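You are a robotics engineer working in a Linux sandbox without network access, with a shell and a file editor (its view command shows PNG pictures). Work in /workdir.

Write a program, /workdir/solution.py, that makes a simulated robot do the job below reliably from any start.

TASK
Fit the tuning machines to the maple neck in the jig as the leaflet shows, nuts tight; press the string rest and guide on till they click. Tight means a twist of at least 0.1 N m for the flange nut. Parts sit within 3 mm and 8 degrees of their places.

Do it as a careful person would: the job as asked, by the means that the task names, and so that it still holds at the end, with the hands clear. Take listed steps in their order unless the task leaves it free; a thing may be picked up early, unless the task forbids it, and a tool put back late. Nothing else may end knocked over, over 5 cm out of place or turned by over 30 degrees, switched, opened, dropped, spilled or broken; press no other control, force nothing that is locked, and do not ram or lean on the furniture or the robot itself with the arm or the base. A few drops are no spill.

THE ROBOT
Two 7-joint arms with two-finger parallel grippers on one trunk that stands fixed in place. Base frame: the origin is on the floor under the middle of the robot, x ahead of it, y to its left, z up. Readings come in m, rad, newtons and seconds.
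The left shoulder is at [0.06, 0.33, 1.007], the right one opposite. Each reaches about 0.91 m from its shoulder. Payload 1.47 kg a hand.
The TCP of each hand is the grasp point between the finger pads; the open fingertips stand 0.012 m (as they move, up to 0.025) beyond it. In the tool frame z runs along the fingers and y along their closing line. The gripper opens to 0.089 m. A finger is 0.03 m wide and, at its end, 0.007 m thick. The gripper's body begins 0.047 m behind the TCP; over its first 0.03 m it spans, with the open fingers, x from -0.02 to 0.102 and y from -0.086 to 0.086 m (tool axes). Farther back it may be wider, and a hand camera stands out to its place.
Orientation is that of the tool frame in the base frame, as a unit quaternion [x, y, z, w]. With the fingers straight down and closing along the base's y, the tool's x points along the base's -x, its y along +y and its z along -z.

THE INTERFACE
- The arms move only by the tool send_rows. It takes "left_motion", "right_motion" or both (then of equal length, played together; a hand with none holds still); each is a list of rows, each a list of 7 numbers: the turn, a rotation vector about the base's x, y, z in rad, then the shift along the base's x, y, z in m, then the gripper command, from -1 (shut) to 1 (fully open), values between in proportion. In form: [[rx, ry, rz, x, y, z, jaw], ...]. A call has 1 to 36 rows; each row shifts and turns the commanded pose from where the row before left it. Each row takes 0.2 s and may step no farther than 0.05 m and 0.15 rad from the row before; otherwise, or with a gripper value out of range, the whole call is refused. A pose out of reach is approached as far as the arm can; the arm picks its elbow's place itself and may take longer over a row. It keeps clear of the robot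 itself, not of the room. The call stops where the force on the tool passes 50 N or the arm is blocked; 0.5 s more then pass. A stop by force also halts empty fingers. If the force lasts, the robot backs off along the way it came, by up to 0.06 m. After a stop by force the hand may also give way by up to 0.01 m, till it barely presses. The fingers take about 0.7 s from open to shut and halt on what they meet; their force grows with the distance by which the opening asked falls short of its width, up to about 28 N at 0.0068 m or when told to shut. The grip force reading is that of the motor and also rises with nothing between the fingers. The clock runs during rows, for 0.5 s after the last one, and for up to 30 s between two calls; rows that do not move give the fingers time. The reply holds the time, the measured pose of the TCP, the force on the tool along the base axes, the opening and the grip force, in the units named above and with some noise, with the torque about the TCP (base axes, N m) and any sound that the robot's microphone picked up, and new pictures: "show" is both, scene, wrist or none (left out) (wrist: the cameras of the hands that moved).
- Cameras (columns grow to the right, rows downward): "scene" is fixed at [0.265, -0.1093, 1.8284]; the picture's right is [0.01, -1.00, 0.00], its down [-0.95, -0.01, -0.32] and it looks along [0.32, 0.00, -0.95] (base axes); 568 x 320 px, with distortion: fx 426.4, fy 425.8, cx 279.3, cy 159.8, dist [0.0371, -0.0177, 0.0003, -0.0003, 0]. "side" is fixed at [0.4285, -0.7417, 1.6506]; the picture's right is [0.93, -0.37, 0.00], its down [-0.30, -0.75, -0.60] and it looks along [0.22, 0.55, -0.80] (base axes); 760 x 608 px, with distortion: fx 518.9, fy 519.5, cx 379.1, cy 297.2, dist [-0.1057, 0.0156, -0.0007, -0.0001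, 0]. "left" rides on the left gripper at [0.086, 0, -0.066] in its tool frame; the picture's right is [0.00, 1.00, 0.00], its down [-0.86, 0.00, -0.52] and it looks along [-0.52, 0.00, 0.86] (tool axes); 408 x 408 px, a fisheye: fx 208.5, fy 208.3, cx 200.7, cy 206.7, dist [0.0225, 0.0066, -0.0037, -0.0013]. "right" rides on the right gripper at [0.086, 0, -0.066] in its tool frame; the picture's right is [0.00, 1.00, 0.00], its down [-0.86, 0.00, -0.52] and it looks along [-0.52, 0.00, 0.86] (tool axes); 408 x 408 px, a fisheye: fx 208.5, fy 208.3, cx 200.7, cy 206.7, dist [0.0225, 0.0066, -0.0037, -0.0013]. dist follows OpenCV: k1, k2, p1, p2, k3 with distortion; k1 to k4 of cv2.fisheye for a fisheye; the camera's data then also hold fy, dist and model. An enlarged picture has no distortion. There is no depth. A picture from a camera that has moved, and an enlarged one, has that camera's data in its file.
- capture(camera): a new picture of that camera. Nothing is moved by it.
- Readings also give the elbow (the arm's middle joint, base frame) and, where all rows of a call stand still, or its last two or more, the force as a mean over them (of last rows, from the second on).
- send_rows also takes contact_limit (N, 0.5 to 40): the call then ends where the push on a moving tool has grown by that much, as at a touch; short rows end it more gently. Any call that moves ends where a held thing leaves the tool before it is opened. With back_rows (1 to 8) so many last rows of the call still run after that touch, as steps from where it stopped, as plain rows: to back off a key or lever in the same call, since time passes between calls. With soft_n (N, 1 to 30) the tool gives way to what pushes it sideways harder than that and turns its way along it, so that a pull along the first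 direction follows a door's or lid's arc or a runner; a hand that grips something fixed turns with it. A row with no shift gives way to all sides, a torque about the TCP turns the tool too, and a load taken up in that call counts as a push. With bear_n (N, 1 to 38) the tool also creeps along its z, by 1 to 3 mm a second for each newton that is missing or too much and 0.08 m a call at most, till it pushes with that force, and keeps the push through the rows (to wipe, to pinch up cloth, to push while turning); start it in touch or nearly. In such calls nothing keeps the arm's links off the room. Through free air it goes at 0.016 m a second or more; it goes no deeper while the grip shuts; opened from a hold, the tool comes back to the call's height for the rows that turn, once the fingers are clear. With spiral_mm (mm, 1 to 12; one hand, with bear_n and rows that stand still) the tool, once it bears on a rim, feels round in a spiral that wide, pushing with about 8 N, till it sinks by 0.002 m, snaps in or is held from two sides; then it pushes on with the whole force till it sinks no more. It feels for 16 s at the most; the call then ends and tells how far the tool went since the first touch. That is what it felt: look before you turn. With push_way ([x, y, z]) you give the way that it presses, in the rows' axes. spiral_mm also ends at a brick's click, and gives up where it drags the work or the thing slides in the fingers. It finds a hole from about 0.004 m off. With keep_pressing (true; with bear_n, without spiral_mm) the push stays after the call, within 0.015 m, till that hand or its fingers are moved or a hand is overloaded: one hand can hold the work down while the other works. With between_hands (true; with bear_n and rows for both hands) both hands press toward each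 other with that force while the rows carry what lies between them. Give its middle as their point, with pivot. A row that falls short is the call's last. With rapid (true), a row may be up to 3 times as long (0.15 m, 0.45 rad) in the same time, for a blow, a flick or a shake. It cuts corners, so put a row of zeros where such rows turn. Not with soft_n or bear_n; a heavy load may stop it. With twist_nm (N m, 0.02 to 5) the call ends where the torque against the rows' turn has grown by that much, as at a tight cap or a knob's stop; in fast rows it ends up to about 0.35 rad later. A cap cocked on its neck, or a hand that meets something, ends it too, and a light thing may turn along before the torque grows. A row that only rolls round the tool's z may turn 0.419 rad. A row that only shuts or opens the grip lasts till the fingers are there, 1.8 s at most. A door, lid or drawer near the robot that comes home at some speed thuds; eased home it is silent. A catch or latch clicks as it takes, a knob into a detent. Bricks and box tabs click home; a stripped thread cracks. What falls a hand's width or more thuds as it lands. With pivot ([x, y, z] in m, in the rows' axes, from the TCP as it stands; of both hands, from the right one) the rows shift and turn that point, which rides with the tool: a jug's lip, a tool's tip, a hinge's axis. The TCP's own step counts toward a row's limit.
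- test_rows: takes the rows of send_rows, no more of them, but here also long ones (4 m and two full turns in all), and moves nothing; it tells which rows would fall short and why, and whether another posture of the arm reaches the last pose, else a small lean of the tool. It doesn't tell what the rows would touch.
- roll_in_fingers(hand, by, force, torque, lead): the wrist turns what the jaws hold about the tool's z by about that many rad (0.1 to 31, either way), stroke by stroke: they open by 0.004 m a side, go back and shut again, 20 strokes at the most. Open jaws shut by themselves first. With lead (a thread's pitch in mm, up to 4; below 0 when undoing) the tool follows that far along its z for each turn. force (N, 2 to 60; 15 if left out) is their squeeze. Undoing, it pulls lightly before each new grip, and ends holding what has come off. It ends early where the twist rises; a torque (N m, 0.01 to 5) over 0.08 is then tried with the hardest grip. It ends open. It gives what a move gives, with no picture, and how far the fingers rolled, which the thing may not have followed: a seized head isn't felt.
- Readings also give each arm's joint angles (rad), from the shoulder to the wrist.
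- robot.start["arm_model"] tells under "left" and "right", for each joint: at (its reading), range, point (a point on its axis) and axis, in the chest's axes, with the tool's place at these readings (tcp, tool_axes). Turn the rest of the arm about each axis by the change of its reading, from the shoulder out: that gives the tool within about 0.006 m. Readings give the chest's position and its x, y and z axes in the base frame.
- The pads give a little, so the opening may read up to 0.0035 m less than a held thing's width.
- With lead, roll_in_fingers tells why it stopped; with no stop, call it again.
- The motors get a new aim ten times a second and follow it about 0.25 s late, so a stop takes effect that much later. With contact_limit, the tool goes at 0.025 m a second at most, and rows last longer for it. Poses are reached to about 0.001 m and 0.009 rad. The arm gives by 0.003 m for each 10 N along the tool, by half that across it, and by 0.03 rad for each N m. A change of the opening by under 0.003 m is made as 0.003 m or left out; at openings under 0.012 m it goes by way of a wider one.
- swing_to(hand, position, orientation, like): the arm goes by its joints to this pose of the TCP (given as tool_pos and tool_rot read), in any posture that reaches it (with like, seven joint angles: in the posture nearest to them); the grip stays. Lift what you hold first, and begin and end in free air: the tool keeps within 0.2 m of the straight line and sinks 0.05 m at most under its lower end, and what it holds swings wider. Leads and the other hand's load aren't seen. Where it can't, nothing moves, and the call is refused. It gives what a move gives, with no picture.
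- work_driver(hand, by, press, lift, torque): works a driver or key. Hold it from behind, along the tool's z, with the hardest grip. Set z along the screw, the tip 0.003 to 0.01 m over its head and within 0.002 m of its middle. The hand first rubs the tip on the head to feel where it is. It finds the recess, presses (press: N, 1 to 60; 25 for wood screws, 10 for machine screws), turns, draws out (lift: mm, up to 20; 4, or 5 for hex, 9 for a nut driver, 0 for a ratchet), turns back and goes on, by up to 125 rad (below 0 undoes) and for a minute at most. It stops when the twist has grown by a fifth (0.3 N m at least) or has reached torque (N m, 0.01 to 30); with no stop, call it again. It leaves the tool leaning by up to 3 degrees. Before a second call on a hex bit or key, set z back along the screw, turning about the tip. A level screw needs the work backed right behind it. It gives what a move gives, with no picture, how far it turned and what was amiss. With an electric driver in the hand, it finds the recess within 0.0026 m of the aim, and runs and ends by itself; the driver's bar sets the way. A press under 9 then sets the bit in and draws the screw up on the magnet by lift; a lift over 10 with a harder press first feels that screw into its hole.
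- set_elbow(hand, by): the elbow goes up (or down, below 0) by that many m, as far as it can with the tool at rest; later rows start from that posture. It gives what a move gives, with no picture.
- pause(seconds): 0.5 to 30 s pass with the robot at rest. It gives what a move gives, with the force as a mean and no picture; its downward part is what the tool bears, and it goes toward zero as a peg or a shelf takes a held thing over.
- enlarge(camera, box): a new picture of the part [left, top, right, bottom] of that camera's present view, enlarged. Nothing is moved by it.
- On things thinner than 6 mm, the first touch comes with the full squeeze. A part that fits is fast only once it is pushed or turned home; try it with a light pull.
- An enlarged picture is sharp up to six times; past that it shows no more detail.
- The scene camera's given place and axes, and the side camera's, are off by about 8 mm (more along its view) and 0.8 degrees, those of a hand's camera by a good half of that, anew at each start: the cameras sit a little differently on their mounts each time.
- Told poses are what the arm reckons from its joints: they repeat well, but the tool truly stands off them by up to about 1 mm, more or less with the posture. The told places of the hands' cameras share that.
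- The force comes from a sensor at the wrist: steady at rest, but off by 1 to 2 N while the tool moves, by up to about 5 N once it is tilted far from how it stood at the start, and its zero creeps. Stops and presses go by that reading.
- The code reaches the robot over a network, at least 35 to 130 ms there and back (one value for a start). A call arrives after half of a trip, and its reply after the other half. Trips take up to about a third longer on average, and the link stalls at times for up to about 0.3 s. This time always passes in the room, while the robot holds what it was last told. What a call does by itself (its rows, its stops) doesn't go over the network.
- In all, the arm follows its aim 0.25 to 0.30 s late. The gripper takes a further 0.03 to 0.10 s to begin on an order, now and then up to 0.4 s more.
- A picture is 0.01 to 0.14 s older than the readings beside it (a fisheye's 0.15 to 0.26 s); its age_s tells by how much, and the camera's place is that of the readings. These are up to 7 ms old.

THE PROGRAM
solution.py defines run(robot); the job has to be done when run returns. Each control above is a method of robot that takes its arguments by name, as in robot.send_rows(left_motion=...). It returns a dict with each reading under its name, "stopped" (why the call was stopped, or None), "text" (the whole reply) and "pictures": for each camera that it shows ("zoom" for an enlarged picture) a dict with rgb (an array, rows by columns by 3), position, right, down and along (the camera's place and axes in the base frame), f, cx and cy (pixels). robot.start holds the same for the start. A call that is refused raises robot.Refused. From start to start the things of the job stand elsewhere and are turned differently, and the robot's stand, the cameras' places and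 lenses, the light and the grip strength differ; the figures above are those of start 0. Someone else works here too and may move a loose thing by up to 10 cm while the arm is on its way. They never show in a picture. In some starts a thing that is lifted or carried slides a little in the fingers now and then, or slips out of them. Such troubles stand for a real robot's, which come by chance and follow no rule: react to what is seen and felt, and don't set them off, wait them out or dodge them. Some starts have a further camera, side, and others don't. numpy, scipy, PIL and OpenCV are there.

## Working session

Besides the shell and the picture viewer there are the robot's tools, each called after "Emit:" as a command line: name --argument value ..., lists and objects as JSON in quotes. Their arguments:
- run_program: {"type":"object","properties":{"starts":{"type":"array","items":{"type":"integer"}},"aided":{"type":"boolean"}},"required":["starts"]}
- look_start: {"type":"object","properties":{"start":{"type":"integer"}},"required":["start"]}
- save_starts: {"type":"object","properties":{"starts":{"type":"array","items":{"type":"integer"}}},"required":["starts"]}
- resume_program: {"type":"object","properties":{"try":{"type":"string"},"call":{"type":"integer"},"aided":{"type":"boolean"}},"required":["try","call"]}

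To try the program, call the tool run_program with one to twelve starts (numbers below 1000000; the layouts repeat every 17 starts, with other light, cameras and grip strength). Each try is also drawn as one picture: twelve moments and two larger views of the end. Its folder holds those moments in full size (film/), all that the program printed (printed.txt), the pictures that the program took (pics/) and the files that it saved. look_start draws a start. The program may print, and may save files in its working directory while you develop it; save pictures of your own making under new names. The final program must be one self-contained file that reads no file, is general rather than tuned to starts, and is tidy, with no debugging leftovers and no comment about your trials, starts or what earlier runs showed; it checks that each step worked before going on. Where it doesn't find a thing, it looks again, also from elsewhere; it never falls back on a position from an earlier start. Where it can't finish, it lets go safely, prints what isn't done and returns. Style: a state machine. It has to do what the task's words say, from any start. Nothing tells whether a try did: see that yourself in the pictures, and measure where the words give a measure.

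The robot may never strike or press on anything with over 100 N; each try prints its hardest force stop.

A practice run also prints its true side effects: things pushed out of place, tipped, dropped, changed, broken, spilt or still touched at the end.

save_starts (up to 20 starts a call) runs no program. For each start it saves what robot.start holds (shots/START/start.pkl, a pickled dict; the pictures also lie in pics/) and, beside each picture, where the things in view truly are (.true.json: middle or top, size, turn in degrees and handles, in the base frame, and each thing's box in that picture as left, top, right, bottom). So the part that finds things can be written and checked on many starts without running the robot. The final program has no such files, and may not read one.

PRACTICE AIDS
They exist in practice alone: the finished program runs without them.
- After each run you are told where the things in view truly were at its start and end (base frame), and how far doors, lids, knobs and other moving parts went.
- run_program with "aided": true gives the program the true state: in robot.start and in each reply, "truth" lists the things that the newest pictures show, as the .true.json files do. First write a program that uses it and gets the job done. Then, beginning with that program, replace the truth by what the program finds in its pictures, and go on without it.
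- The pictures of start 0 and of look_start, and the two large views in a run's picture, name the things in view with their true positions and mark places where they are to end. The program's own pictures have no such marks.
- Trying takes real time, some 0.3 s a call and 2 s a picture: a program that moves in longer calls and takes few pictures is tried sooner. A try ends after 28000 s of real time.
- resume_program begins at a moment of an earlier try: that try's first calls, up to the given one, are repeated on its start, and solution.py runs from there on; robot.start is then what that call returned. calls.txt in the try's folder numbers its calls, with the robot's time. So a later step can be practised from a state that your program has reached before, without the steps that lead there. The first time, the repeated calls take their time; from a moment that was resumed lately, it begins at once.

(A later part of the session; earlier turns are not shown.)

Emit:
run_program --starts '[102,103,104,105,106,108,109,111,113,114,115,117]' --aided true

```text
start 102: the program ran to its end; ended at 837 s after 394 calls; force stops 0; side effects: none; picture: runs/040_start102/film.png
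truly, at the start (base frame, m): tuning machine middle [0.752, 0.276, 0.781], turned -84.0 degrees; tuning machine middle [0.752, 0.205, 0.781], turned -98.0 degrees; tuning machine middle [0.752, 0.139, 0.781], turned -87.0 degrees; tuning machine middle [0.669, 0.271, 0.781], turned -165.0 degrees; tuning machine middle [0.682, 0.189, 0.781], turned -81.0 degrees; tuning machine middle [0.666, 0.127, 0.781], turned 145.0 degrees; maple neck middle [0.587, -0.273, 0.784], turned -90.0 degrees; flange nut middle [0.613, 0.29, 0.763], turned -90.0 degrees; flange nut middle [0.613, 0.244, 0.763], turned -73.0 degrees; flange nut middle [0.613, 0.198, 0.763], turned -56.0 degrees; flange nut middle [0.567, 0.27, 0.763], turned -39.0 degrees; flange nut middle [0.554, 0.227, 0.763], turned 79.0 degrees; flange nut middle [0.587, 0.153, 0.763], turned -38.0 degrees; bone string rest middle [0.531, 0.172, 0.762], turned 152.0 degrees; string guide middle [0.596, 0.111, 0.765], turned -173.0 degrees; neck kit board middle [0.665, -0.14, 0.76], turned -90.0 degrees
truly, at the end (base frame, m): tuning machine middle [0.681, -0.001, 0.796], turned 90.0 degrees; tuning machine middle [0.759, -0.08, 0.796], turned -90.0 degrees; tuning machine middle [0.759, -0.04, 0.796], turned -90.0 degrees; tuning machine middle [0.681, -0.04, 0.796], turned 91.0 degrees; tuning machine middle [0.759, 0.0, 0.796], turned -90.0 degrees; tuning machine middle [0.681, -0.08, 0.796], turned 90.0 degrees; maple neck middle [0.587, -0.273, 0.784], turned -90.0 degrees; flange nut middle [0.613, 0.29, 0.763], turned -90.0 degrees; flange nut middle [0.613, 0.244, 0.763], turned -73.0 degrees; flange nut middle [0.613, 0.198, 0.763], turned -56.0 degrees; flange nut middle [0.567, 0.27, 0.763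], turned -39.0 degrees; flange nut middle [0.554, 0.227, 0.763], turned 79.0 degrees; flange nut middle [0.587, 0.153, 0.763], turned -38.0 degrees; bone string rest middle [0.531, 0.172, 0.762], turned 152.0 degrees; string guide middle [0.596, 0.111, 0.765], turned -173.0 degrees; neck kit board middle [0.665, -0.14, 0.76], turned -90.0 degrees
seat_tuner: dropped the tuner
seat_tuner: dropped the tuner
seat_tuner: dropped the tuner
seat_tuner: dropped the tuner
ended at sight_jig 837

start 103: the program ran to its end; ended at 813 s after 400 calls; force stops 0; side effects: none; picture: runs/040_start103/film.png
truly, at the start (base frame, m): tuning machine middle [0.412, 0.19, 0.781], turned -19.0 degrees; tuning machine middle [0.561, 0.222, 0.781], turned 150.0 degrees; tuning machine middle [0.564, 0.291, 0.781], turned -6.0 degrees; tuning machine middle [0.482, 0.254, 0.781], turned -94.0 degrees; tuning machine middle [0.479, 0.215, 0.781], turned 87.0 degrees; tuning machine middle [0.488, 0.092, 0.781], turned 27.0 degrees; maple neck middle [0.387, -0.273, 0.784], turned -90.0 degrees; flange nut middle [0.514, 0.328, 0.758], turned 52.0 degrees; flange nut middle [0.5, 0.157, 0.763], turned -139.0 degrees; flange nut middle [0.42, 0.14, 0.763], turned 13.0 degrees; flange nut middle [0.4, 0.283, 0.763], turned 82.0 degrees; flange nut middle [0.351, 0.245, 0.763], turned -124.0 degrees; flange nut middle [0.343, 0.181, 0.763], turned 176.0 degrees; bone string rest middle [0.333, 0.129, 0.762], turned 174.0 degrees; string guide middle [0.387, 0.132, 0.765], turned -90.0 degrees; neck kit board middle [0.465, -0.14, 0.76], turned -90.0 degrees
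truly, at the end (base frame, m): tuning machine middle [0.412, 0.19, 0.781], turned -19.0 degrees; tuning machine middle [0.561, 0.222, 0.781], turned 150.0 degrees; tuning machine middle [0.564, 0.291, 0.781], turned -6.0 degrees; tuning machine middle [0.482, 0.254, 0.781], turned -94.0 degrees; tuning machine middle [0.479, 0.215, 0.781], turned 87.0 degrees; tuning machine middle [0.488, 0.092, 0.781], turned 27.0 degrees; maple neck middle [0.387, -0.273, 0.784], turned -90.0 degrees; flange nut middle [0.514, 0.328, 0.758], turned 52.0 degrees; flange nut middle [0.5, 0.157, 0.763], turned -139.0 degrees; flange nut middle [0.42, 0.14, 0.763], turned 13.0 degrees; flange nut middle [0.4, 0.283, 0.763], turned 82.0 degrees; flange nut middle [0.351, 0.245, 0.763], turned -124.0 degrees; flange nut middle [0.343, 0.181, 0.763], turned 176.0 degrees; bone string rest middle [0.333, 0.129, 0.762], turned 174.0 degrees; string guide middle [0.387, 0.132, 0.765], turned -90.0 degrees; neck jig middle [0.52, -0.27, 0.776], turned -90.0 degrees
calibrate_right: the holes do not show clearly
calibrate_right: the holes do not show clearly
calibrate_right: the holes do not show clearly
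calibrate_right: the holes do not show clearly
calibrate_right: the holes do not show clearly
calibrate_right: the holes do not show clearly
calibrate_right: the holes do not show clearly
calibrate_right: the holes do not show clearly
calibrate_right: the holes do not show clearly
calibrate_right: the holes do not show clearly
Not done: tuner in its nest (6), neck on the posts (1), nut on its post (6), nut tight (6), string rest clicked in (1), string guide clicked on (1)

start 104: the program ran to its end; ended at 778 s after 352 calls; force stops 0; side effects: none; picture: runs/040_start104/film.png
truly, at the start (base frame, m): tuning machine middle [0.552, 0.376, 0.781], turned -84.0 degrees; tuning machine middle [0.553, 0.326, 0.781], turned 3.0 degrees; tuning machine middle [0.552, 0.24, 0.781], turned -87.0 degrees; tuning machine middle [0.478, 0.361, 0.781], turned 22.0 degrees; tuning machine middle [0.491, 0.257, 0.781], turned 23.0 degrees; tuning machine middle [0.508, 0.185, 0.781], turned 108.0 degrees; maple neck middle [0.387, -0.173, 0.784], turned -90.0 degrees; flange nut middle [0.363, 0.414, 0.763], turned -3.0 degrees; flange nut middle [0.413, 0.344, 0.763], turned -73.0 degrees; flange nut middle [0.413, 0.298, 0.763], turned -56.0 degrees; flange nut middle [0.367, 0.37, 0.763], turned -39.0 degrees; flange nut middle [0.367, 0.324, 0.763], turned -22.0 degrees; flange nut middle [0.348, 0.265, 0.763], turned -25.0 degrees; bone string rest middle [0.417, 0.225, 0.762], turned 36.0 degrees; string guide middle [0.555, 0.19, 0.765], turned 4.0 degrees; neck kit board middle [0.465, -0.04, 0.76], turned -90.0 degrees
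truly, at the end (base frame, m): tuning machine middle [0.481, 0.1, 0.796], turned 90.0 degrees; tuning machine middle [0.481, 0.019, 0.796], turned 89.0 degrees; tuning machine middle [0.559, 0.02, 0.796], turned -90.0 degrees; tuning machine middle [0.559, 0.1, 0.796], turned -89.0 degrees; tuning machine middle [0.559, 0.059, 0.796], turned -90.0 degrees; tuning machine middle [0.481, 0.059, 0.796], turned 90.0 degrees; maple neck middle [0.387, -0.173, 0.784], turned -90.0 degrees; flange nut middle [0.363, 0.414, 0.763], turned -3.0 degrees; flange nut middle [0.413, 0.344, 0.763], turned -73.0 degrees; flange nut middle [0.413, 0.298, 0.763], turned -56.0 degrees; flange nut middle [0.367, 0.37, 0.763], turned -39.0 degrees; flange nut middle [0.367, 0.324, 0.763], turned -22.0 degrees; flange nut middle [0.348, 0.265, 0.763], turned -25.0 degrees; bone string rest middle [0.417, 0.225, 0.762], turned 36.0 degrees; string guide middle [0.555, 0.19, 0.765], turned 4.0 degrees; neck kit board middle [0.465, -0.04, 0.76], turned -90.0 degrees
seat_tuner: dropped the tuner
seat_tuner: dropped the tuner
seat_tuner: dropped the tuner
seat_tuner: dropped the tuner
ended at sight_jig 778

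start 105: the program ran to its end; ended at 913 s after 416 calls; force stops 0; side effects: neck tuner3 is still touched; picture: runs/040_start105/film.png
truly, at the start (base frame, m): tuning machine middle [0.683, 0.275, 0.781], turned -156.0 degrees; tuning machine middle [0.628, 0.206, 0.781], turned -101.0 degrees; tuning machine middle [0.652, 0.14, 0.781], turned -87.0 degrees; tuning machine middle [0.535, 0.274, 0.781], turned -98.0 degrees; tuning machine middle [0.574, 0.182, 0.781], turned -168.0 degrees; tuning machine middle [0.543, 0.11, 0.781], turned -159.0 degrees; maple neck middle [0.487, -0.273, 0.784], turned -90.0 degrees; flange nut middle [0.598, 0.306, 0.763], turned 44.0 degrees; flange nut middle [0.448, 0.171, 0.763], turned 134.0 degrees; flange nut middle [0.529, 0.205, 0.763], turned -112.0 degrees; flange nut middle [0.607, 0.252, 0.763], turned 169.0 degrees; flange nut middle [0.483, 0.272, 0.763], turned -143.0 degrees; flange nut middle [0.515, 0.158, 0.763], turned -173.0 degrees; bone string rest middle [0.462, 0.08, 0.762], turned 58.0 degrees; string guide middle [0.679, 0.071, 0.765], turned 130.0 degrees; neck kit board middle [0.565, -0.14, 0.76], turned -90.0 degrees
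truly, at the end (base frame, m): tuning machine middle [0.659, 0.0, 0.796], turned -90.0 degrees; tuning machine middle [0.659, -0.081, 0.796], turned -90.0 degrees; tuning machine middle [0.581, -0.041, 0.796], turned 92.0 degrees; tuning machine middle [0.535, 0.274, 0.785], turned -98.0 degrees; tuning machine middle [0.581, -0.08, 0.796], turned 90.0 degrees; tuning machine middle [0.659, -0.04, 0.796], turned -90.0 degrees; maple neck middle [0.487, -0.273, 0.784], turned -90.0 degrees; flange nut middle [0.598, 0.306, 0.763], turned 44.0 degrees; flange nut middle [0.448, 0.171, 0.763], turned 134.0 degrees; flange nut middle [0.529, 0.205, 0.763], turned -112.0 degrees; flange nut middle [0.607, 0.252, 0.763], turned 169.0 degrees; flange nut middle [0.483, 0.272, 0.763], turned -143.0 degrees; flange nut middle [0.515, 0.158, 0.763], turned -173.0 degrees; bone string rest middle [0.462, 0.08, 0.762], turned 58.0 degrees; string guide middle [0.679, 0.071, 0.765], turned 130.0 degrees; label cassette middle [0.77, 0.22, 0.774], turned -90.0 degrees
seat_tuner: dropped the tuner
seat_tuner: dropped the tuner
seat_tuner: dropped the tuner
seat_tuner: dropped the tuner
ended at seat_tuner 913

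start 106: the program ran to its end; ended at 913 s after 397 calls; force stops 0; side effects: neck tuner5 is still touched; picture: runs/040_start106/film.png
truly, at the start (base frame, m): tuning machine middle [0.552, 0.326, 0.781], turned -84.0 degrees; tuning machine middle [0.552, 0.255, 0.781], turned -98.0 degrees; tuning machine middle [0.567, 0.192, 0.781], turned 122.0 degrees; tuning machine middle [0.486, 0.314, 0.781], turned 115.0 degrees; tuning machine middle [0.482, 0.239, 0.781], turned -81.0 degrees; tuning machine middle [0.448, 0.179, 0.781], turned 31.0 degrees; maple neck middle [0.387, -0.223, 0.784], turned -90.0 degrees; flange nut middle [0.331, 0.35, 0.763], turned 151.0 degrees; flange nut middle [0.413, 0.294, 0.763], turned -73.0 degrees; flange nut middle [0.413, 0.248, 0.763], turned -56.0 degrees; flange nut middle [0.357, 0.314, 0.763], turned 54.0 degrees; flange nut middle [0.367, 0.274, 0.763], turned -22.0 degrees; flange nut middle [0.367, 0.228, 0.763], turned -5.0 degrees; bone string rest middle [0.352, 0.125, 0.762], turned 9.0 degrees; string guide middle [0.505, 0.184, 0.765], turned 20.0 degrees; neck kit board middle [0.465, -0.09, 0.76], turned -90.0 degrees
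truly, at the end (base frame, m): tuning machine middle [0.559, -0.031, 0.796], turned -90.0 degrees; tuning machine middle [0.502, -0.01, 0.798], turned -93.0 degrees; tuning machine middle [0.481, -0.031, 0.796], turned 91.0 degrees; tuning machine middle [0.486, 0.314, 0.781], turned 115.0 degrees; tuning machine middle [0.559, 0.01, 0.796], turned -89.0 degrees; tuning machine middle [0.448, 0.179, 0.785], turned 31.0 degrees; maple neck middle [0.387, -0.223, 0.784], turned -90.0 degrees; flange nut middle [0.331, 0.35, 0.763], turned 151.0 degrees; flange nut middle [0.413, 0.294, 0.763], turned -73.0 degrees; flange nut middle [0.413, 0.248, 0.763], turned -56.0 degrees; flange nut middle [0.357, 0.314, 0.763], turned 54.0 degrees; flange nut middle [0.367, 0.274, 0.763], turned -22.0 degrees; flange nut middle [0.367, 0.228, 0.763], turned -5.0 degrees; bone string rest middle [0.352, 0.125, 0.762], turned 9.0 degrees; string guide middle [0.505, 0.184, 0.765], turned 20.0 degrees; pencil middle [0.69, 0.173, 0.753], turned -90.0 degrees
seat_tuner: dropped the tuner
seat_tuner: dropped the tuner
take_tuner: the tuner cannot be got at
seat_tuner: dropped the tuner
seat_tuner: dropped the tuner
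ended at seat_tuner 913

start 108: the program ran to its end; ended at 968 s after 381 calls; force stops 0; side effects: none; picture: runs/040_start108/film.png
truly, at the start (base frame, m): tuning machine middle [0.735, 0.366, 0.781], turned -35.0 degrees; tuning machine middle [0.704, 0.304, 0.781], turned -48.0 degrees; tuning machine middle [0.732, 0.253, 0.781], turned -88.0 degrees; tuning machine middle [0.632, 0.354, 0.781], turned -94.0 degrees; tuning machine middle [0.622, 0.281, 0.781], turned 30.0 degrees; tuning machine middle [0.734, 0.182, 0.781], turned -80.0 degrees; maple neck middle [0.537, -0.173, 0.784], turned -90.0 degrees; flange nut middle [0.473, 0.282, 0.759], turned 43.0 degrees; flange nut middle [0.563, 0.344, 0.763], turned -73.0 degrees; flange nut middle [0.569, 0.26, 0.763], turned -30.0 degrees; flange nut middle [0.517, 0.37, 0.763], turned -39.0 degrees; flange nut middle [0.517, 0.324, 0.763], turned -22.0 degrees; flange nut middle [0.517, 0.242, 0.763], turned -35.0 degrees; bone string rest middle [0.54, 0.188, 0.765], turned -90.0 degrees; string guide middle [0.653, 0.219, 0.765], turned 74.0 degrees; neck kit board middle [0.615, -0.04, 0.76], turned -90.0 degrees
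truly, at the end (base frame, m): tuning machine middle [0.735, 0.366, 0.781], turned -35.0 degrees; tuning machine middle [0.709, 0.02, 0.796], turned -90.0 degrees; tuning machine middle [0.709, 0.06, 0.796], turned -91.0 degrees; tuning machine middle [0.612, 0.294, 0.77], turned 141.0 degrees; tuning machine middle [0.712, 0.172, 0.77], turned -166.0 degrees; tuning machine middle [0.701, 0.204, 0.781], turned 93.0 degrees; maple neck middle [0.537, -0.173, 0.784], turned -90.0 degrees; flange nut middle [0.473, 0.282, 0.759], turned 42.0 degrees; flange nut middle [0.563, 0.344, 0.763], turned -73.0 degrees; flange nut middle [0.569, 0.26, 0.763], turned -30.0 degrees; flange nut middle [0.517, 0.37, 0.763], turned -39.0 degrees; flange nut middle [0.517, 0.324, 0.763], turned -22.0 degrees; flange nut middle [0.517, 0.242, 0.763], turned -35.0 degrees; bone string rest middle [0.54, 0.188, 0.765], turned -90.0 degrees; string guide middle [0.653, 0.219, 0.765], turned 74.0 degrees; label cassette middle [0.82, 0.32, 0.774], turned -90.0 degrees
seat_tuner: dropped the tuner
seat_tuner: dropped the tuner
seat_tuner: dropped the tuner
seat_tuner: dropped the tuner
take_tuner: the tuner is not where it seemed to be
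ended at recover 968

start 109: the program ran to its end; ended at 864 s after 392 calls; force stops 0; side effects: none; picture: runs/040_start109/film.png
truly, at the start (base frame, m): tuning machine middle [0.652, 0.276, 0.781], turned -84.0 degrees; tuning machine middle [0.675, 0.231, 0.781], turned -110.0 degrees; tuning machine middle [0.652, 0.14, 0.781], turned -87.0 degrees; tuning machine middle [0.585, 0.255, 0.781], turned 173.0 degrees; tuning machine middle [0.61, 0.19, 0.781], turned 103.0 degrees; tuning machine middle [0.55, 0.079, 0.781], turned -68.0 degrees; maple neck middle [0.487, -0.273, 0.784], turned -90.0 degrees; flange nut middle [0.519, 0.311, 0.763], turned 86.0 degrees; flange nut middle [0.548, 0.209, 0.763], turned -176.0 degrees; flange nut middle [0.513, 0.198, 0.763], turned -56.0 degrees; flange nut middle [0.467, 0.27, 0.763], turned -39.0 degrees; flange nut middle [0.467, 0.224, 0.763], turned -22.0 degrees; flange nut middle [0.467, 0.178, 0.763], turned -5.0 degrees; bone string rest middle [0.694, 0.091, 0.762], turned 35.0 degrees; string guide middle [0.487, 0.11, 0.765], turned 111.0 degrees; neck kit board middle [0.565, -0.14, 0.76], turned -90.0 degrees
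truly, at the end (base frame, m): tuning machine middle [0.659, -0.04, 0.796], turned -90.0 degrees; tuning machine middle [0.659, -0.081, 0.796], turned -89.0 degrees; tuning machine middle [0.659, 0.0, 0.796], turned -89.0 degrees; tuning machine middle [0.581, -0.04, 0.796], turned 90.0 degrees; tuning machine middle [0.581, -0.081, 0.796], turned 90.0 degrees; tuning machine middle [0.581, 0.0, 0.796], turned 90.0 degrees; maple neck middle [0.487, -0.273, 0.784], turned -90.0 degrees; flange nut middle [0.519, 0.311, 0.763], turned 86.0 degrees; flange nut middle [0.548, 0.209, 0.763], turned -176.0 degrees; flange nut middle [0.513, 0.198, 0.763], turned -56.0 degrees; flange nut middle [0.467, 0.27, 0.763], turned -39.0 degrees; flange nut middle [0.467, 0.224, 0.763], turned -22.0 degrees; flange nut middle [0.467, 0.178, 0.763], turned -5.0 degrees; bone string rest middle [0.694, 0.091, 0.762], turned 35.0 degrees; string guide middle [0.487, 0.11, 0.765], turned 111.0 degrees; neck kit board middle [0.565, -0.14, 0.76], turned -90.0 degrees
seat_tuner: dropped the tuner
seat_tuner: dropped the tuner
seat_tuner: dropped the tuner
seat_tuner: dropped the tuner
ended at sight_jig 864

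start 111: the program ran to its end; ended at 454 s after 222 calls; force stops 0; side effects: none; picture: runs/040_start111/film.png
truly, at the start (base frame, m): tuning machine middle [0.689, 0.322, 0.781], turned -8.0 degrees; tuning machine middle [0.725, 0.255, 0.781], turned -56.0 degrees; tuning machine middle [0.702, 0.189, 0.781], turned -87.0 degrees; tuning machine middle [0.632, 0.304, 0.781], turned -94.0 degrees; tuning machine middle [0.626, 0.242, 0.781], turned 10.0 degrees; tuning machine middle [0.758, 0.136, 0.781], turned -76.0 degrees; maple neck middle [0.537, -0.223, 0.784], turned -90.0 degrees; flange nut middle [0.474, 0.298, 0.759], turned -86.0 degrees; flange nut middle [0.551, 0.322, 0.763], turned -101.0 degrees; flange nut middle [0.563, 0.248, 0.763], turned -56.0 degrees; flange nut middle [0.587, 0.199, 0.763], turned 62.0 degrees; flange nut middle [0.517, 0.274, 0.763], turned -22.0 degrees; flange nut middle [0.5, 0.195, 0.763], turned 28.0 degrees; bone string rest middle [0.54, 0.138, 0.765], turned -90.0 degrees; string guide middle [0.632, 0.116, 0.765], turned -63.0 degrees; neck kit board middle [0.615, -0.09, 0.76], turned -90.0 degrees
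truly, at the end (base frame, m): tuning machine middle [0.708, -0.031, 0.796], turned -90.0 degrees; tuning machine middle [0.631, 0.009, 0.796], turned 90.0 degrees; tuning machine middle [0.709, 0.01, 0.796], turned -90.0 degrees; tuning machine middle [0.709, 0.049, 0.796], turned -90.0 degrees; tuning machine middle [0.631, -0.03, 0.796], turned 90.0 degrees; tuning machine middle [0.631, 0.05, 0.796], turned 90.0 degrees; maple neck middle [0.537, -0.223, 0.784], turned -90.0 degrees; flange nut middle [0.474, 0.298, 0.759], turned -84.0 degrees; flange nut middle [0.551, 0.322, 0.763], turned -101.0 degrees; flange nut middle [0.563, 0.248, 0.763], turned -56.0 degrees; flange nut middle [0.587, 0.199, 0.763], turned 62.0 degrees; flange nut middle [0.517, 0.274, 0.763], turned -22.0 degrees; flange nut middle [0.5, 0.195, 0.763], turned 28.0 degrees; bone string rest middle [0.54, 0.138, 0.765], turned -90.0 degrees; string guide middle [0.632, 0.116, 0.765], turned -63.0 degrees; neck kit board middle [0.615, -0.09, 0.76], turned -90.0 degrees
ended at sight_jig 454

start 113: the program ran to its end; ended at 861 s after 351 calls; force stops 0; side effects: none; picture: runs/040_start113/film.png
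truly, at the start (base frame, m): tuning machine middle [0.652, 0.326, 0.781], turned -84.0 degrees; tuning machine middle [0.665, 0.271, 0.781], turned -171.0 degrees; tuning machine middle [0.652, 0.19, 0.781], turned -87.0 degrees; tuning machine middle [0.596, 0.328, 0.781], turned 1.0 degrees; tuning machine middle [0.553, 0.299, 0.781], turned -12.0 degrees; tuning machine middle [0.582, 0.167, 0.781], turned -96.0 degrees; maple neck middle [0.487, -0.223, 0.784], turned -90.0 degrees; flange nut middle [0.71, 0.337, 0.754], turned 169.0 degrees; flange nut middle [0.599, 0.258, 0.763], turned 171.0 degrees; flange nut middle [0.513, 0.248, 0.763], turned -56.0 degrees; flange nut middle [0.467, 0.32, 0.763], turned -39.0 degrees; flange nut middle [0.467, 0.274, 0.763], turned -22.0 degrees; flange nut middle [0.498, 0.212, 0.763], turned 175.0 degrees; bone string rest middle [0.453, 0.146, 0.762], turned 1.0 degrees; string guide middle [0.65, 0.128, 0.765], turned -120.0 degrees; neck kit board middle [0.565, -0.09, 0.76], turned -90.0 degrees
truly, at the end (base frame, m): tuning machine middle [0.61, 0.209, 0.781], turned -15.0 degrees; tuning machine middle [0.665, 0.271, 0.781], turned -171.0 degrees; tuning machine middle [0.659, -0.026, 0.787], turned 90.0 degrees; tuning machine middle [0.634, 0.132, 0.781], turned -55.0 degrees; tuning machine middle [0.567, 0.329, 0.781], turned 1.0 degrees; tuning machine middle [0.53, 0.16, 0.781], turned 71.0 degrees; maple neck middle [0.487, -0.223, 0.784], turned -90.0 degrees; flange nut middle [0.71, 0.337, 0.754], turned 169.0 degrees; flange nut middle [0.599, 0.258, 0.763], turned 171.0 degrees; flange nut middle [0.513, 0.248, 0.763], turned -56.0 degrees; flange nut middle [0.467, 0.32, 0.763], turned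 -39.0 degrees; flange nut middle [0.467, 0.274, 0.763], turned -22.0 degrees; flange nut middle [0.498, 0.212, 0.763], turned 175.0 degrees; bone string rest middle [0.453, 0.146, 0.762], turned 1.0 degrees; string guide middle [0.65, 0.127, 0.765], turned -119.0 degrees; neck jig middle [0.62, -0.22, 0.776], turned -90.0 degrees
seat_tuner: dropped the tuner
seat_tuner: dropped the tuner
seat_tuner: dropped the tuner
seat_tuner: something is in the way of the left hand
take_tuner: something is in the way of the left hand
seat_tuner: dropped the tuner
seat_tuner: something is in the way of the left hand
seat_tuner: something is in the way of the left hand
seat_tuner: something is in the way of the left hand
Not done: tuner in its nest (6), neck on the posts (1), nut on its post (6), nut tight (6), string rest clicked in (1), string guide clicked on (1)

start 114: the program ran to its end; ended at 919 s after 349 calls; force stops 0; side effects: none; picture: runs/040_start114/film.png
truly, at the start (base frame, m): tuning machine middle [0.602, 0.326, 0.781], turned -84.0 degrees; tuning machine middle [0.602, 0.255, 0.781], turned -98.0 degrees; tuning machine middle [0.618, 0.202, 0.781], turned -132.0 degrees; tuning machine middle [0.532, 0.304, 0.781], turned -94.0 degrees; tuning machine middle [0.532, 0.239, 0.781], turned -81.0 degrees; tuning machine middle [0.395, 0.133, 0.781], turned 79.0 degrees; maple neck middle [0.437, -0.223, 0.784], turned -90.0 degrees; flange nut middle [0.371, 0.273, 0.758], turned 45.0 degrees; flange nut middle [0.476, 0.204, 0.763], turned -102.0 degrees; flange nut middle [0.459, 0.299, 0.763], turned -149.0 degrees; flange nut middle [0.417, 0.32, 0.763], turned -39.0 degrees; flange nut middle [0.417, 0.274, 0.763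], turned -22.0 degrees; flange nut middle [0.438, 0.211, 0.763], turned 90.0 degrees; bone string rest middle [0.53, 0.118, 0.762], turned 70.0 degrees; string guide middle [0.554, 0.162, 0.765], turned -64.0 degrees; neck kit board middle [0.515, -0.09, 0.76], turned -90.0 degrees
truly, at the end (base frame, m): tuning machine middle [0.609, -0.03, 0.796], turned -90.0 degrees; tuning machine middle [0.577, 0.115, 0.781], turned -91.0 degrees; tuning machine middle [0.621, 0.1, 0.775], turned 89.0 degrees; tuning machine middle [0.609, 0.009, 0.796], turned -90.0 degrees; tuning machine middle [0.609, 0.05, 0.796], turned -90.0 degrees; tuning machine middle [0.531, -0.031, 0.796], turned 90.0 degrees; maple neck middle [0.437, -0.223, 0.784], turned -90.0 degrees; flange nut middle [0.371, 0.273, 0.758], turned 44.0 degrees; flange nut middle [0.476, 0.204, 0.763], turned -102.0 degrees; flange nut middle [0.459, 0.299, 0.763], turned -149.0 degrees; flange nut middle [0.417, 0.32, 0.763], turned -39.0 degrees; flange nut middle [0.417, 0.274, 0.763], turned -22.0 degrees; flange nut middle [0.438, 0.211, 0.763], turned 90.0 degrees; bone string rest middle [0.529, 0.118, 0.762], turned 69.0 degrees; string guide middle [0.554, 0.162, 0.765], turned -64.0 degrees; neck kit board middle [0.515, -0.09, 0.76], turned -90.0 degrees
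seat_tuner: dropped the tuner
seat_tuner: dropped the tuner
seat_tuner: dropped the tuner
seat_tuner: dropped the tuner
ended at check_nests 919

start 115: the program ran to its end; ended at 920 s after 381 calls; force stops 0; side effects: neck tuner2 is still touched; picture: runs/040_start115/film.png
truly, at the start (base frame, m): tuning machine middle [0.62, 0.269, 0.781], turned 119.0 degrees; tuning machine middle [0.602, 0.205, 0.781], turned -98.0 degrees; tuning machine middle [0.598, 0.155, 0.781], turned 69.0 degrees; tuning machine middle [0.541, 0.266, 0.781], turned 171.0 degrees; tuning machine middle [0.468, 0.156, 0.781], turned 82.0 degrees; tuning machine middle [0.532, 0.117, 0.781], turned -96.0 degrees; maple neck middle [0.437, -0.273, 0.784], turned -90.0 degrees; flange nut middle [0.37, 0.269, 0.754], turned 151.0 degrees; flange nut middle [0.478, 0.275, 0.763], turned -61.0 degrees; flange nut middle [0.48, 0.218, 0.763], turned 86.0 degrees; flange nut middle [0.518, 0.179, 0.763], turned -28.0 degrees; flange nut middle [0.417, 0.224, 0.763], turned -22.0 degrees; flange nut middle [0.421, 0.273, 0.763], turned -118.0 degrees; bone string rest middle [0.531, 0.076, 0.762], turned 52.0 degrees; string guide middle [0.486, 0.096, 0.765], turned 132.0 degrees; neck kit board middle [0.515, -0.14, 0.76], turned -90.0 degrees
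truly, at the end (base frame, m): tuning machine middle [0.678, -0.03, 0.772], turned 81.0 degrees; tuning machine middle [0.531, -0.08, 0.796], turned 89.0 degrees; tuning machine middle [0.615, 0.069, 0.785], turned -51.0 degrees; tuning machine middle [0.609, 0.0, 0.796], turned -89.0 degrees; tuning machine middle [0.608, -0.081, 0.796], turned -90.0 degrees; tuning machine middle [0.609, -0.041, 0.796], turned -90.0 degrees; maple neck middle [0.437, -0.273, 0.784], turned -90.0 degrees; flange nut middle [0.37, 0.269, 0.754], turned 151.0 degrees; flange nut middle [0.478, 0.275, 0.763], turned -61.0 degrees; flange nut middle [0.48, 0.218, 0.763], turned 86.0 degrees; flange nut middle [0.518, 0.179, 0.763], turned -28.0 degrees; flange nut middle [0.417, 0.224, 0.763], turned -22.0 degrees; flange nut middle [0.421, 0.273, 0.763], turned -118.0 degrees; bone string rest middle [0.531, 0.076, 0.762], turned 52.0 degrees; string guide middle [0.486, 0.096, 0.765], turned 132.0 degrees; pencil middle [0.74, 0.075, 0.753], turned -90.0 degrees
seat_tuner: dropped the tuner
take_tuner: something is in the way of the left hand
seat_tuner: dropped the tuner
seat_tuner: dropped the tuner
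seat_tuner: dropped the tuner
seat_tuner: the tuner has shifted in the fingers
ended at seat_tuner 920

start 117: the program ran to its end; ended at 908 s after 444 calls; force stops 0; side effects: none; picture: runs/040_start117/film.png
truly, at the start (base frame, m): tuning machine middle [0.702, 0.326, 0.781], turned -84.0 degrees; tuning machine middle [0.702, 0.255, 0.781], turned -98.0 degrees; tuning machine middle [0.702, 0.189, 0.781], turned -87.0 degrees; tuning machine middle [0.632, 0.304, 0.781], turned -94.0 degrees; tuning machine middle [0.632, 0.239, 0.781], turned -81.0 degrees; tuning machine middle [0.648, 0.143, 0.781], turned -83.0 degrees; maple neck middle [0.537, -0.223, 0.784], turned -90.0 degrees; flange nut middle [0.494, 0.38, 0.754], turned -47.0 degrees; flange nut middle [0.573, 0.19, 0.763], turned 51.0 degrees; flange nut middle [0.568, 0.279, 0.763], turned -42.0 degrees; flange nut middle [0.502, 0.216, 0.763], turned 55.0 degrees; flange nut middle [0.517, 0.274, 0.763], turned -22.0 degrees; flange nut middle [0.571, 0.243, 0.763], turned 179.0 degrees; bone string rest middle [0.729, 0.128, 0.762], turned -93.0 degrees; string guide middle [0.554, 0.11, 0.765], turned -1.0 degrees; neck kit board middle [0.615, -0.09, 0.76], turned -90.0 degrees
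truly, at the end (base frame, m): tuning machine middle [0.702, 0.326, 0.781], turned -84.0 degrees; tuning machine middle [0.709, -0.03, 0.796], turned -89.0 degrees; tuning machine middle [0.694, 0.013, 0.783], turned 90.0 degrees; tuning machine middle [0.632, 0.304, 0.781], turned -94.0 degrees; tuning machine middle [0.709, 0.009, 0.796], turned -91.0 degrees; tuning machine middle [0.662, 0.169, 0.781], turned -28.0 degrees; maple neck middle [0.537, -0.223, 0.784], turned -90.0 degrees; flange nut middle [0.494, 0.38, 0.754], turned -47.0 degrees; flange nut middle [0.573, 0.19, 0.763], turned 51.0 degrees; flange nut middle [0.568, 0.279, 0.763], turned -42.0 degrees; flange nut middle [0.502, 0.216, 0.763], turned 55.0 degrees; flange nut middle [0.517, 0.274, 0.763], turned -22.0 degrees; flange nut middle [0.571, 0.243, 0.763], turned 179.0 degrees; bone string rest middle [0.729, 0.128, 0.762], turned -93.0 degrees; string guide middle [0.554, 0.11, 0.765], turned -1.0 degrees; label cassette middle [0.82, 0.27, 0.774], turned -90.0 degrees
seat_tuner: dropped the tuner
seat_tuner: dropped the tuner
seat_tuner: something is in the way of the left hand
seat_tuner: something is in the way of the left hand
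take_tuner: the place of the tuner is out of reach
take_tuner: the place of the tuner is out of reach
take_tuner: the place of the tuner is out of reach
take_tuner: the place of the tuner is out of reach
take_tuner: the place of the tuner is out of reach
take_tuner: the place of the tuner is out of reach
take_tuner: the place of the tuner is out of reach
take_tuner: the place of the tuner is out of reach
take_tuner: the place of the tuner is out of reach
take_tuner: the place of the tuner is out of reach
take_tuner: the place of the tuner is out of reach
take_tuner: the place of the tuner is out of reach
take_tuner: the place of the tuner is out of reach
take_tuner: the place of the tuner is out of reach
take_tuner: the place of the tuner is out of reach
take_tuner: the place of the tuner is out of reach
take_tuner: the place of the tuner is out of reach
take_tuner: the place of the tuner is out of reach
take_tuner: the place of the tuner is out of reach
ended at recover 908
```

```bash
cd /workdir; wc -l src/*.py; ls; cat mk.sh; cat drop.py; cat /tmp/x.py
```

```text
    95 src/00_head.py
   108 src/10_shapes.py
   210 src/20_vision.py
    49 src/25_find.py
   319 src/27_parts.py
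   218 src/30_arm.py
   413 src/40_bench.py
    89 src/45_spanner.py
   573 src/50_job.py
   102 src/dbg.py
  2176 total
ba.py
ba2.py
c5.py
cal5.npy
dims.py
dims2.py
drop.py
e1.py
e10.py
e11.py
e12.py
e13.py
e14.py
e15.py
e16.py
e17.py
e18.py
e19.py
e2.py
e3.py
e4.py
e5.py
e6.py
e7.py
e8.py
e9.py
ev.py
g1.py
g2.py
g3.py
lib.py
lib0.py
mk.sh
mont.py
pics
res.sh
runs
shots
solution.py
src
src_v1
src_v2
src_v3
start0
t1.py
t10.py
t11.py
t12.py
t13.py
t14.py
t15.py
t2.py
t3.py
t4.py
t5.py
t6.py
t7.py
t8.py
t9.py
tab.py
tr.py
vis0.py
#!/bin/bash
# mk.sh exp.py : development build
cat src/[0-8]*.py src/dbg.py "$@" > solution.py; python3 -c "import ast;ast.parse(open('solution.py').read())"; date

# ---- development only: deliberate drops, and an early end
DROP = {'tuner': 0.0, 'nut': 0.0, 'string rest': 0.0, 'string guide': 0.0}
MOST = {'tuner': 0, 'nut': 0, 'string rest': 0, 'string guide': 0}
TIGHTEN, END_AT, LIMIT, HIGH = 6, None, 9999, 0.0
_R = {}
_take = Bench.take
def take(self, arm, part, hold):
    _take(self, arm, part, hold)
    rng = _R.setdefault('rng', np.random.default_rng(int(self.jig.p[0] * 1e7) % 100003))
    name = part.kind.name
    _R['armed'] = MOST[name] > 0 and not part.stray and rng.random() < DROP[name]
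Bench.take = take
_follow = Arm.follow
def follow(self, poses, guarded=()):
    every = list(poses) + list(guarded)
    if not (self.held and _R.get('armed') and len(every) > 6 and norm(every[-1].p - self.aim.p) > 0.06):
        return _follow(self, poses, guarded)
    if self.held[0] is FLAT_RESTS and _R['rng'].random() < 0.5:
        return _follow(self, poses, guarded)
    _R['armed'] = False
    MOST[self.held[0].name] -= 1
    far = np.array([norm((p.p - every[0].p)[:2]) for p in every])
    k = max(2, int(np.argmax(far >= _R['rng'].uniform(0.3, 1.0) * far.max())) + 1)
    slow = k > len(poses) + 1
    if _R['rng'].random() < HIGH:
        every, slow = [p.raised(min(0.03, 0.01 * i)) for i, p in enumerate(every)], False
    if slow:
        self.send(every[:k - 1], hold=2); every = self.path(self.aim, every[k - 1], 0.005) + self.path(every[k - 1], every[min(k, len(every) - 1)], 0.005); k = int(_R['rng'].integers(1, len(every) + 1))
    if k > 30:
        self.send(every[:k - 20]); every, k = every[k - 20:], 20
    path = [self.aim] + every[:k + 2]
    kind, self.held = self.held[0], None
    wide = 2 * (kind.width + 0.008) / FULL_OPENING - 1
    rows = [[*rotvec(b.R @ a.R.T).tolist(), *(b.p - a.p).tolist(), -1.0 if i < k - 1 else wide] for i, (a, b) in enumerate(zip(path, path[1:]))]
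    self.call('send_rows', **{f'{self.side}_motion': rows + [[0, 0, 0, 0, 0, 0, wide]] * 2})
    self.aim, self.jaw = self.pose, wide
    log('DROPPED', kind.name, 'slow' * slow, _STATE['job'].board.inverse() @ path[min(k, len(path) - 1)])
    raise Trouble(f'dropped the {kind.name}')
Arm.follow = follow
_tighten = Job.tighten_nut
def tighten_nut(self):
    if len(self.loose_nuts) <= 6 - TIGHTEN:
        self.loose_nuts, self.reference = [], self.overview()
        return self.take_rest
    return _tighten(self)
Job.tighten_nut = tighten_nut
class _End(Exception): pass
_log2, _run = log, run
def log(*a):
    _log2(*a)
    if a[0] == 'STATE' and (a[1] == END_AT or _CLOCK[0] > LIMIT): raise _End(a[1])
def run(robot):
    try: _run(robot)
    except _End as e: print('ended at', e, round(_CLOCK[0]))
END_AT, LIMIT, HIGH = 'sight_jig', 900, 0.5
DROP['tuner'], MOST['tuner'] = 0.6, 4
```

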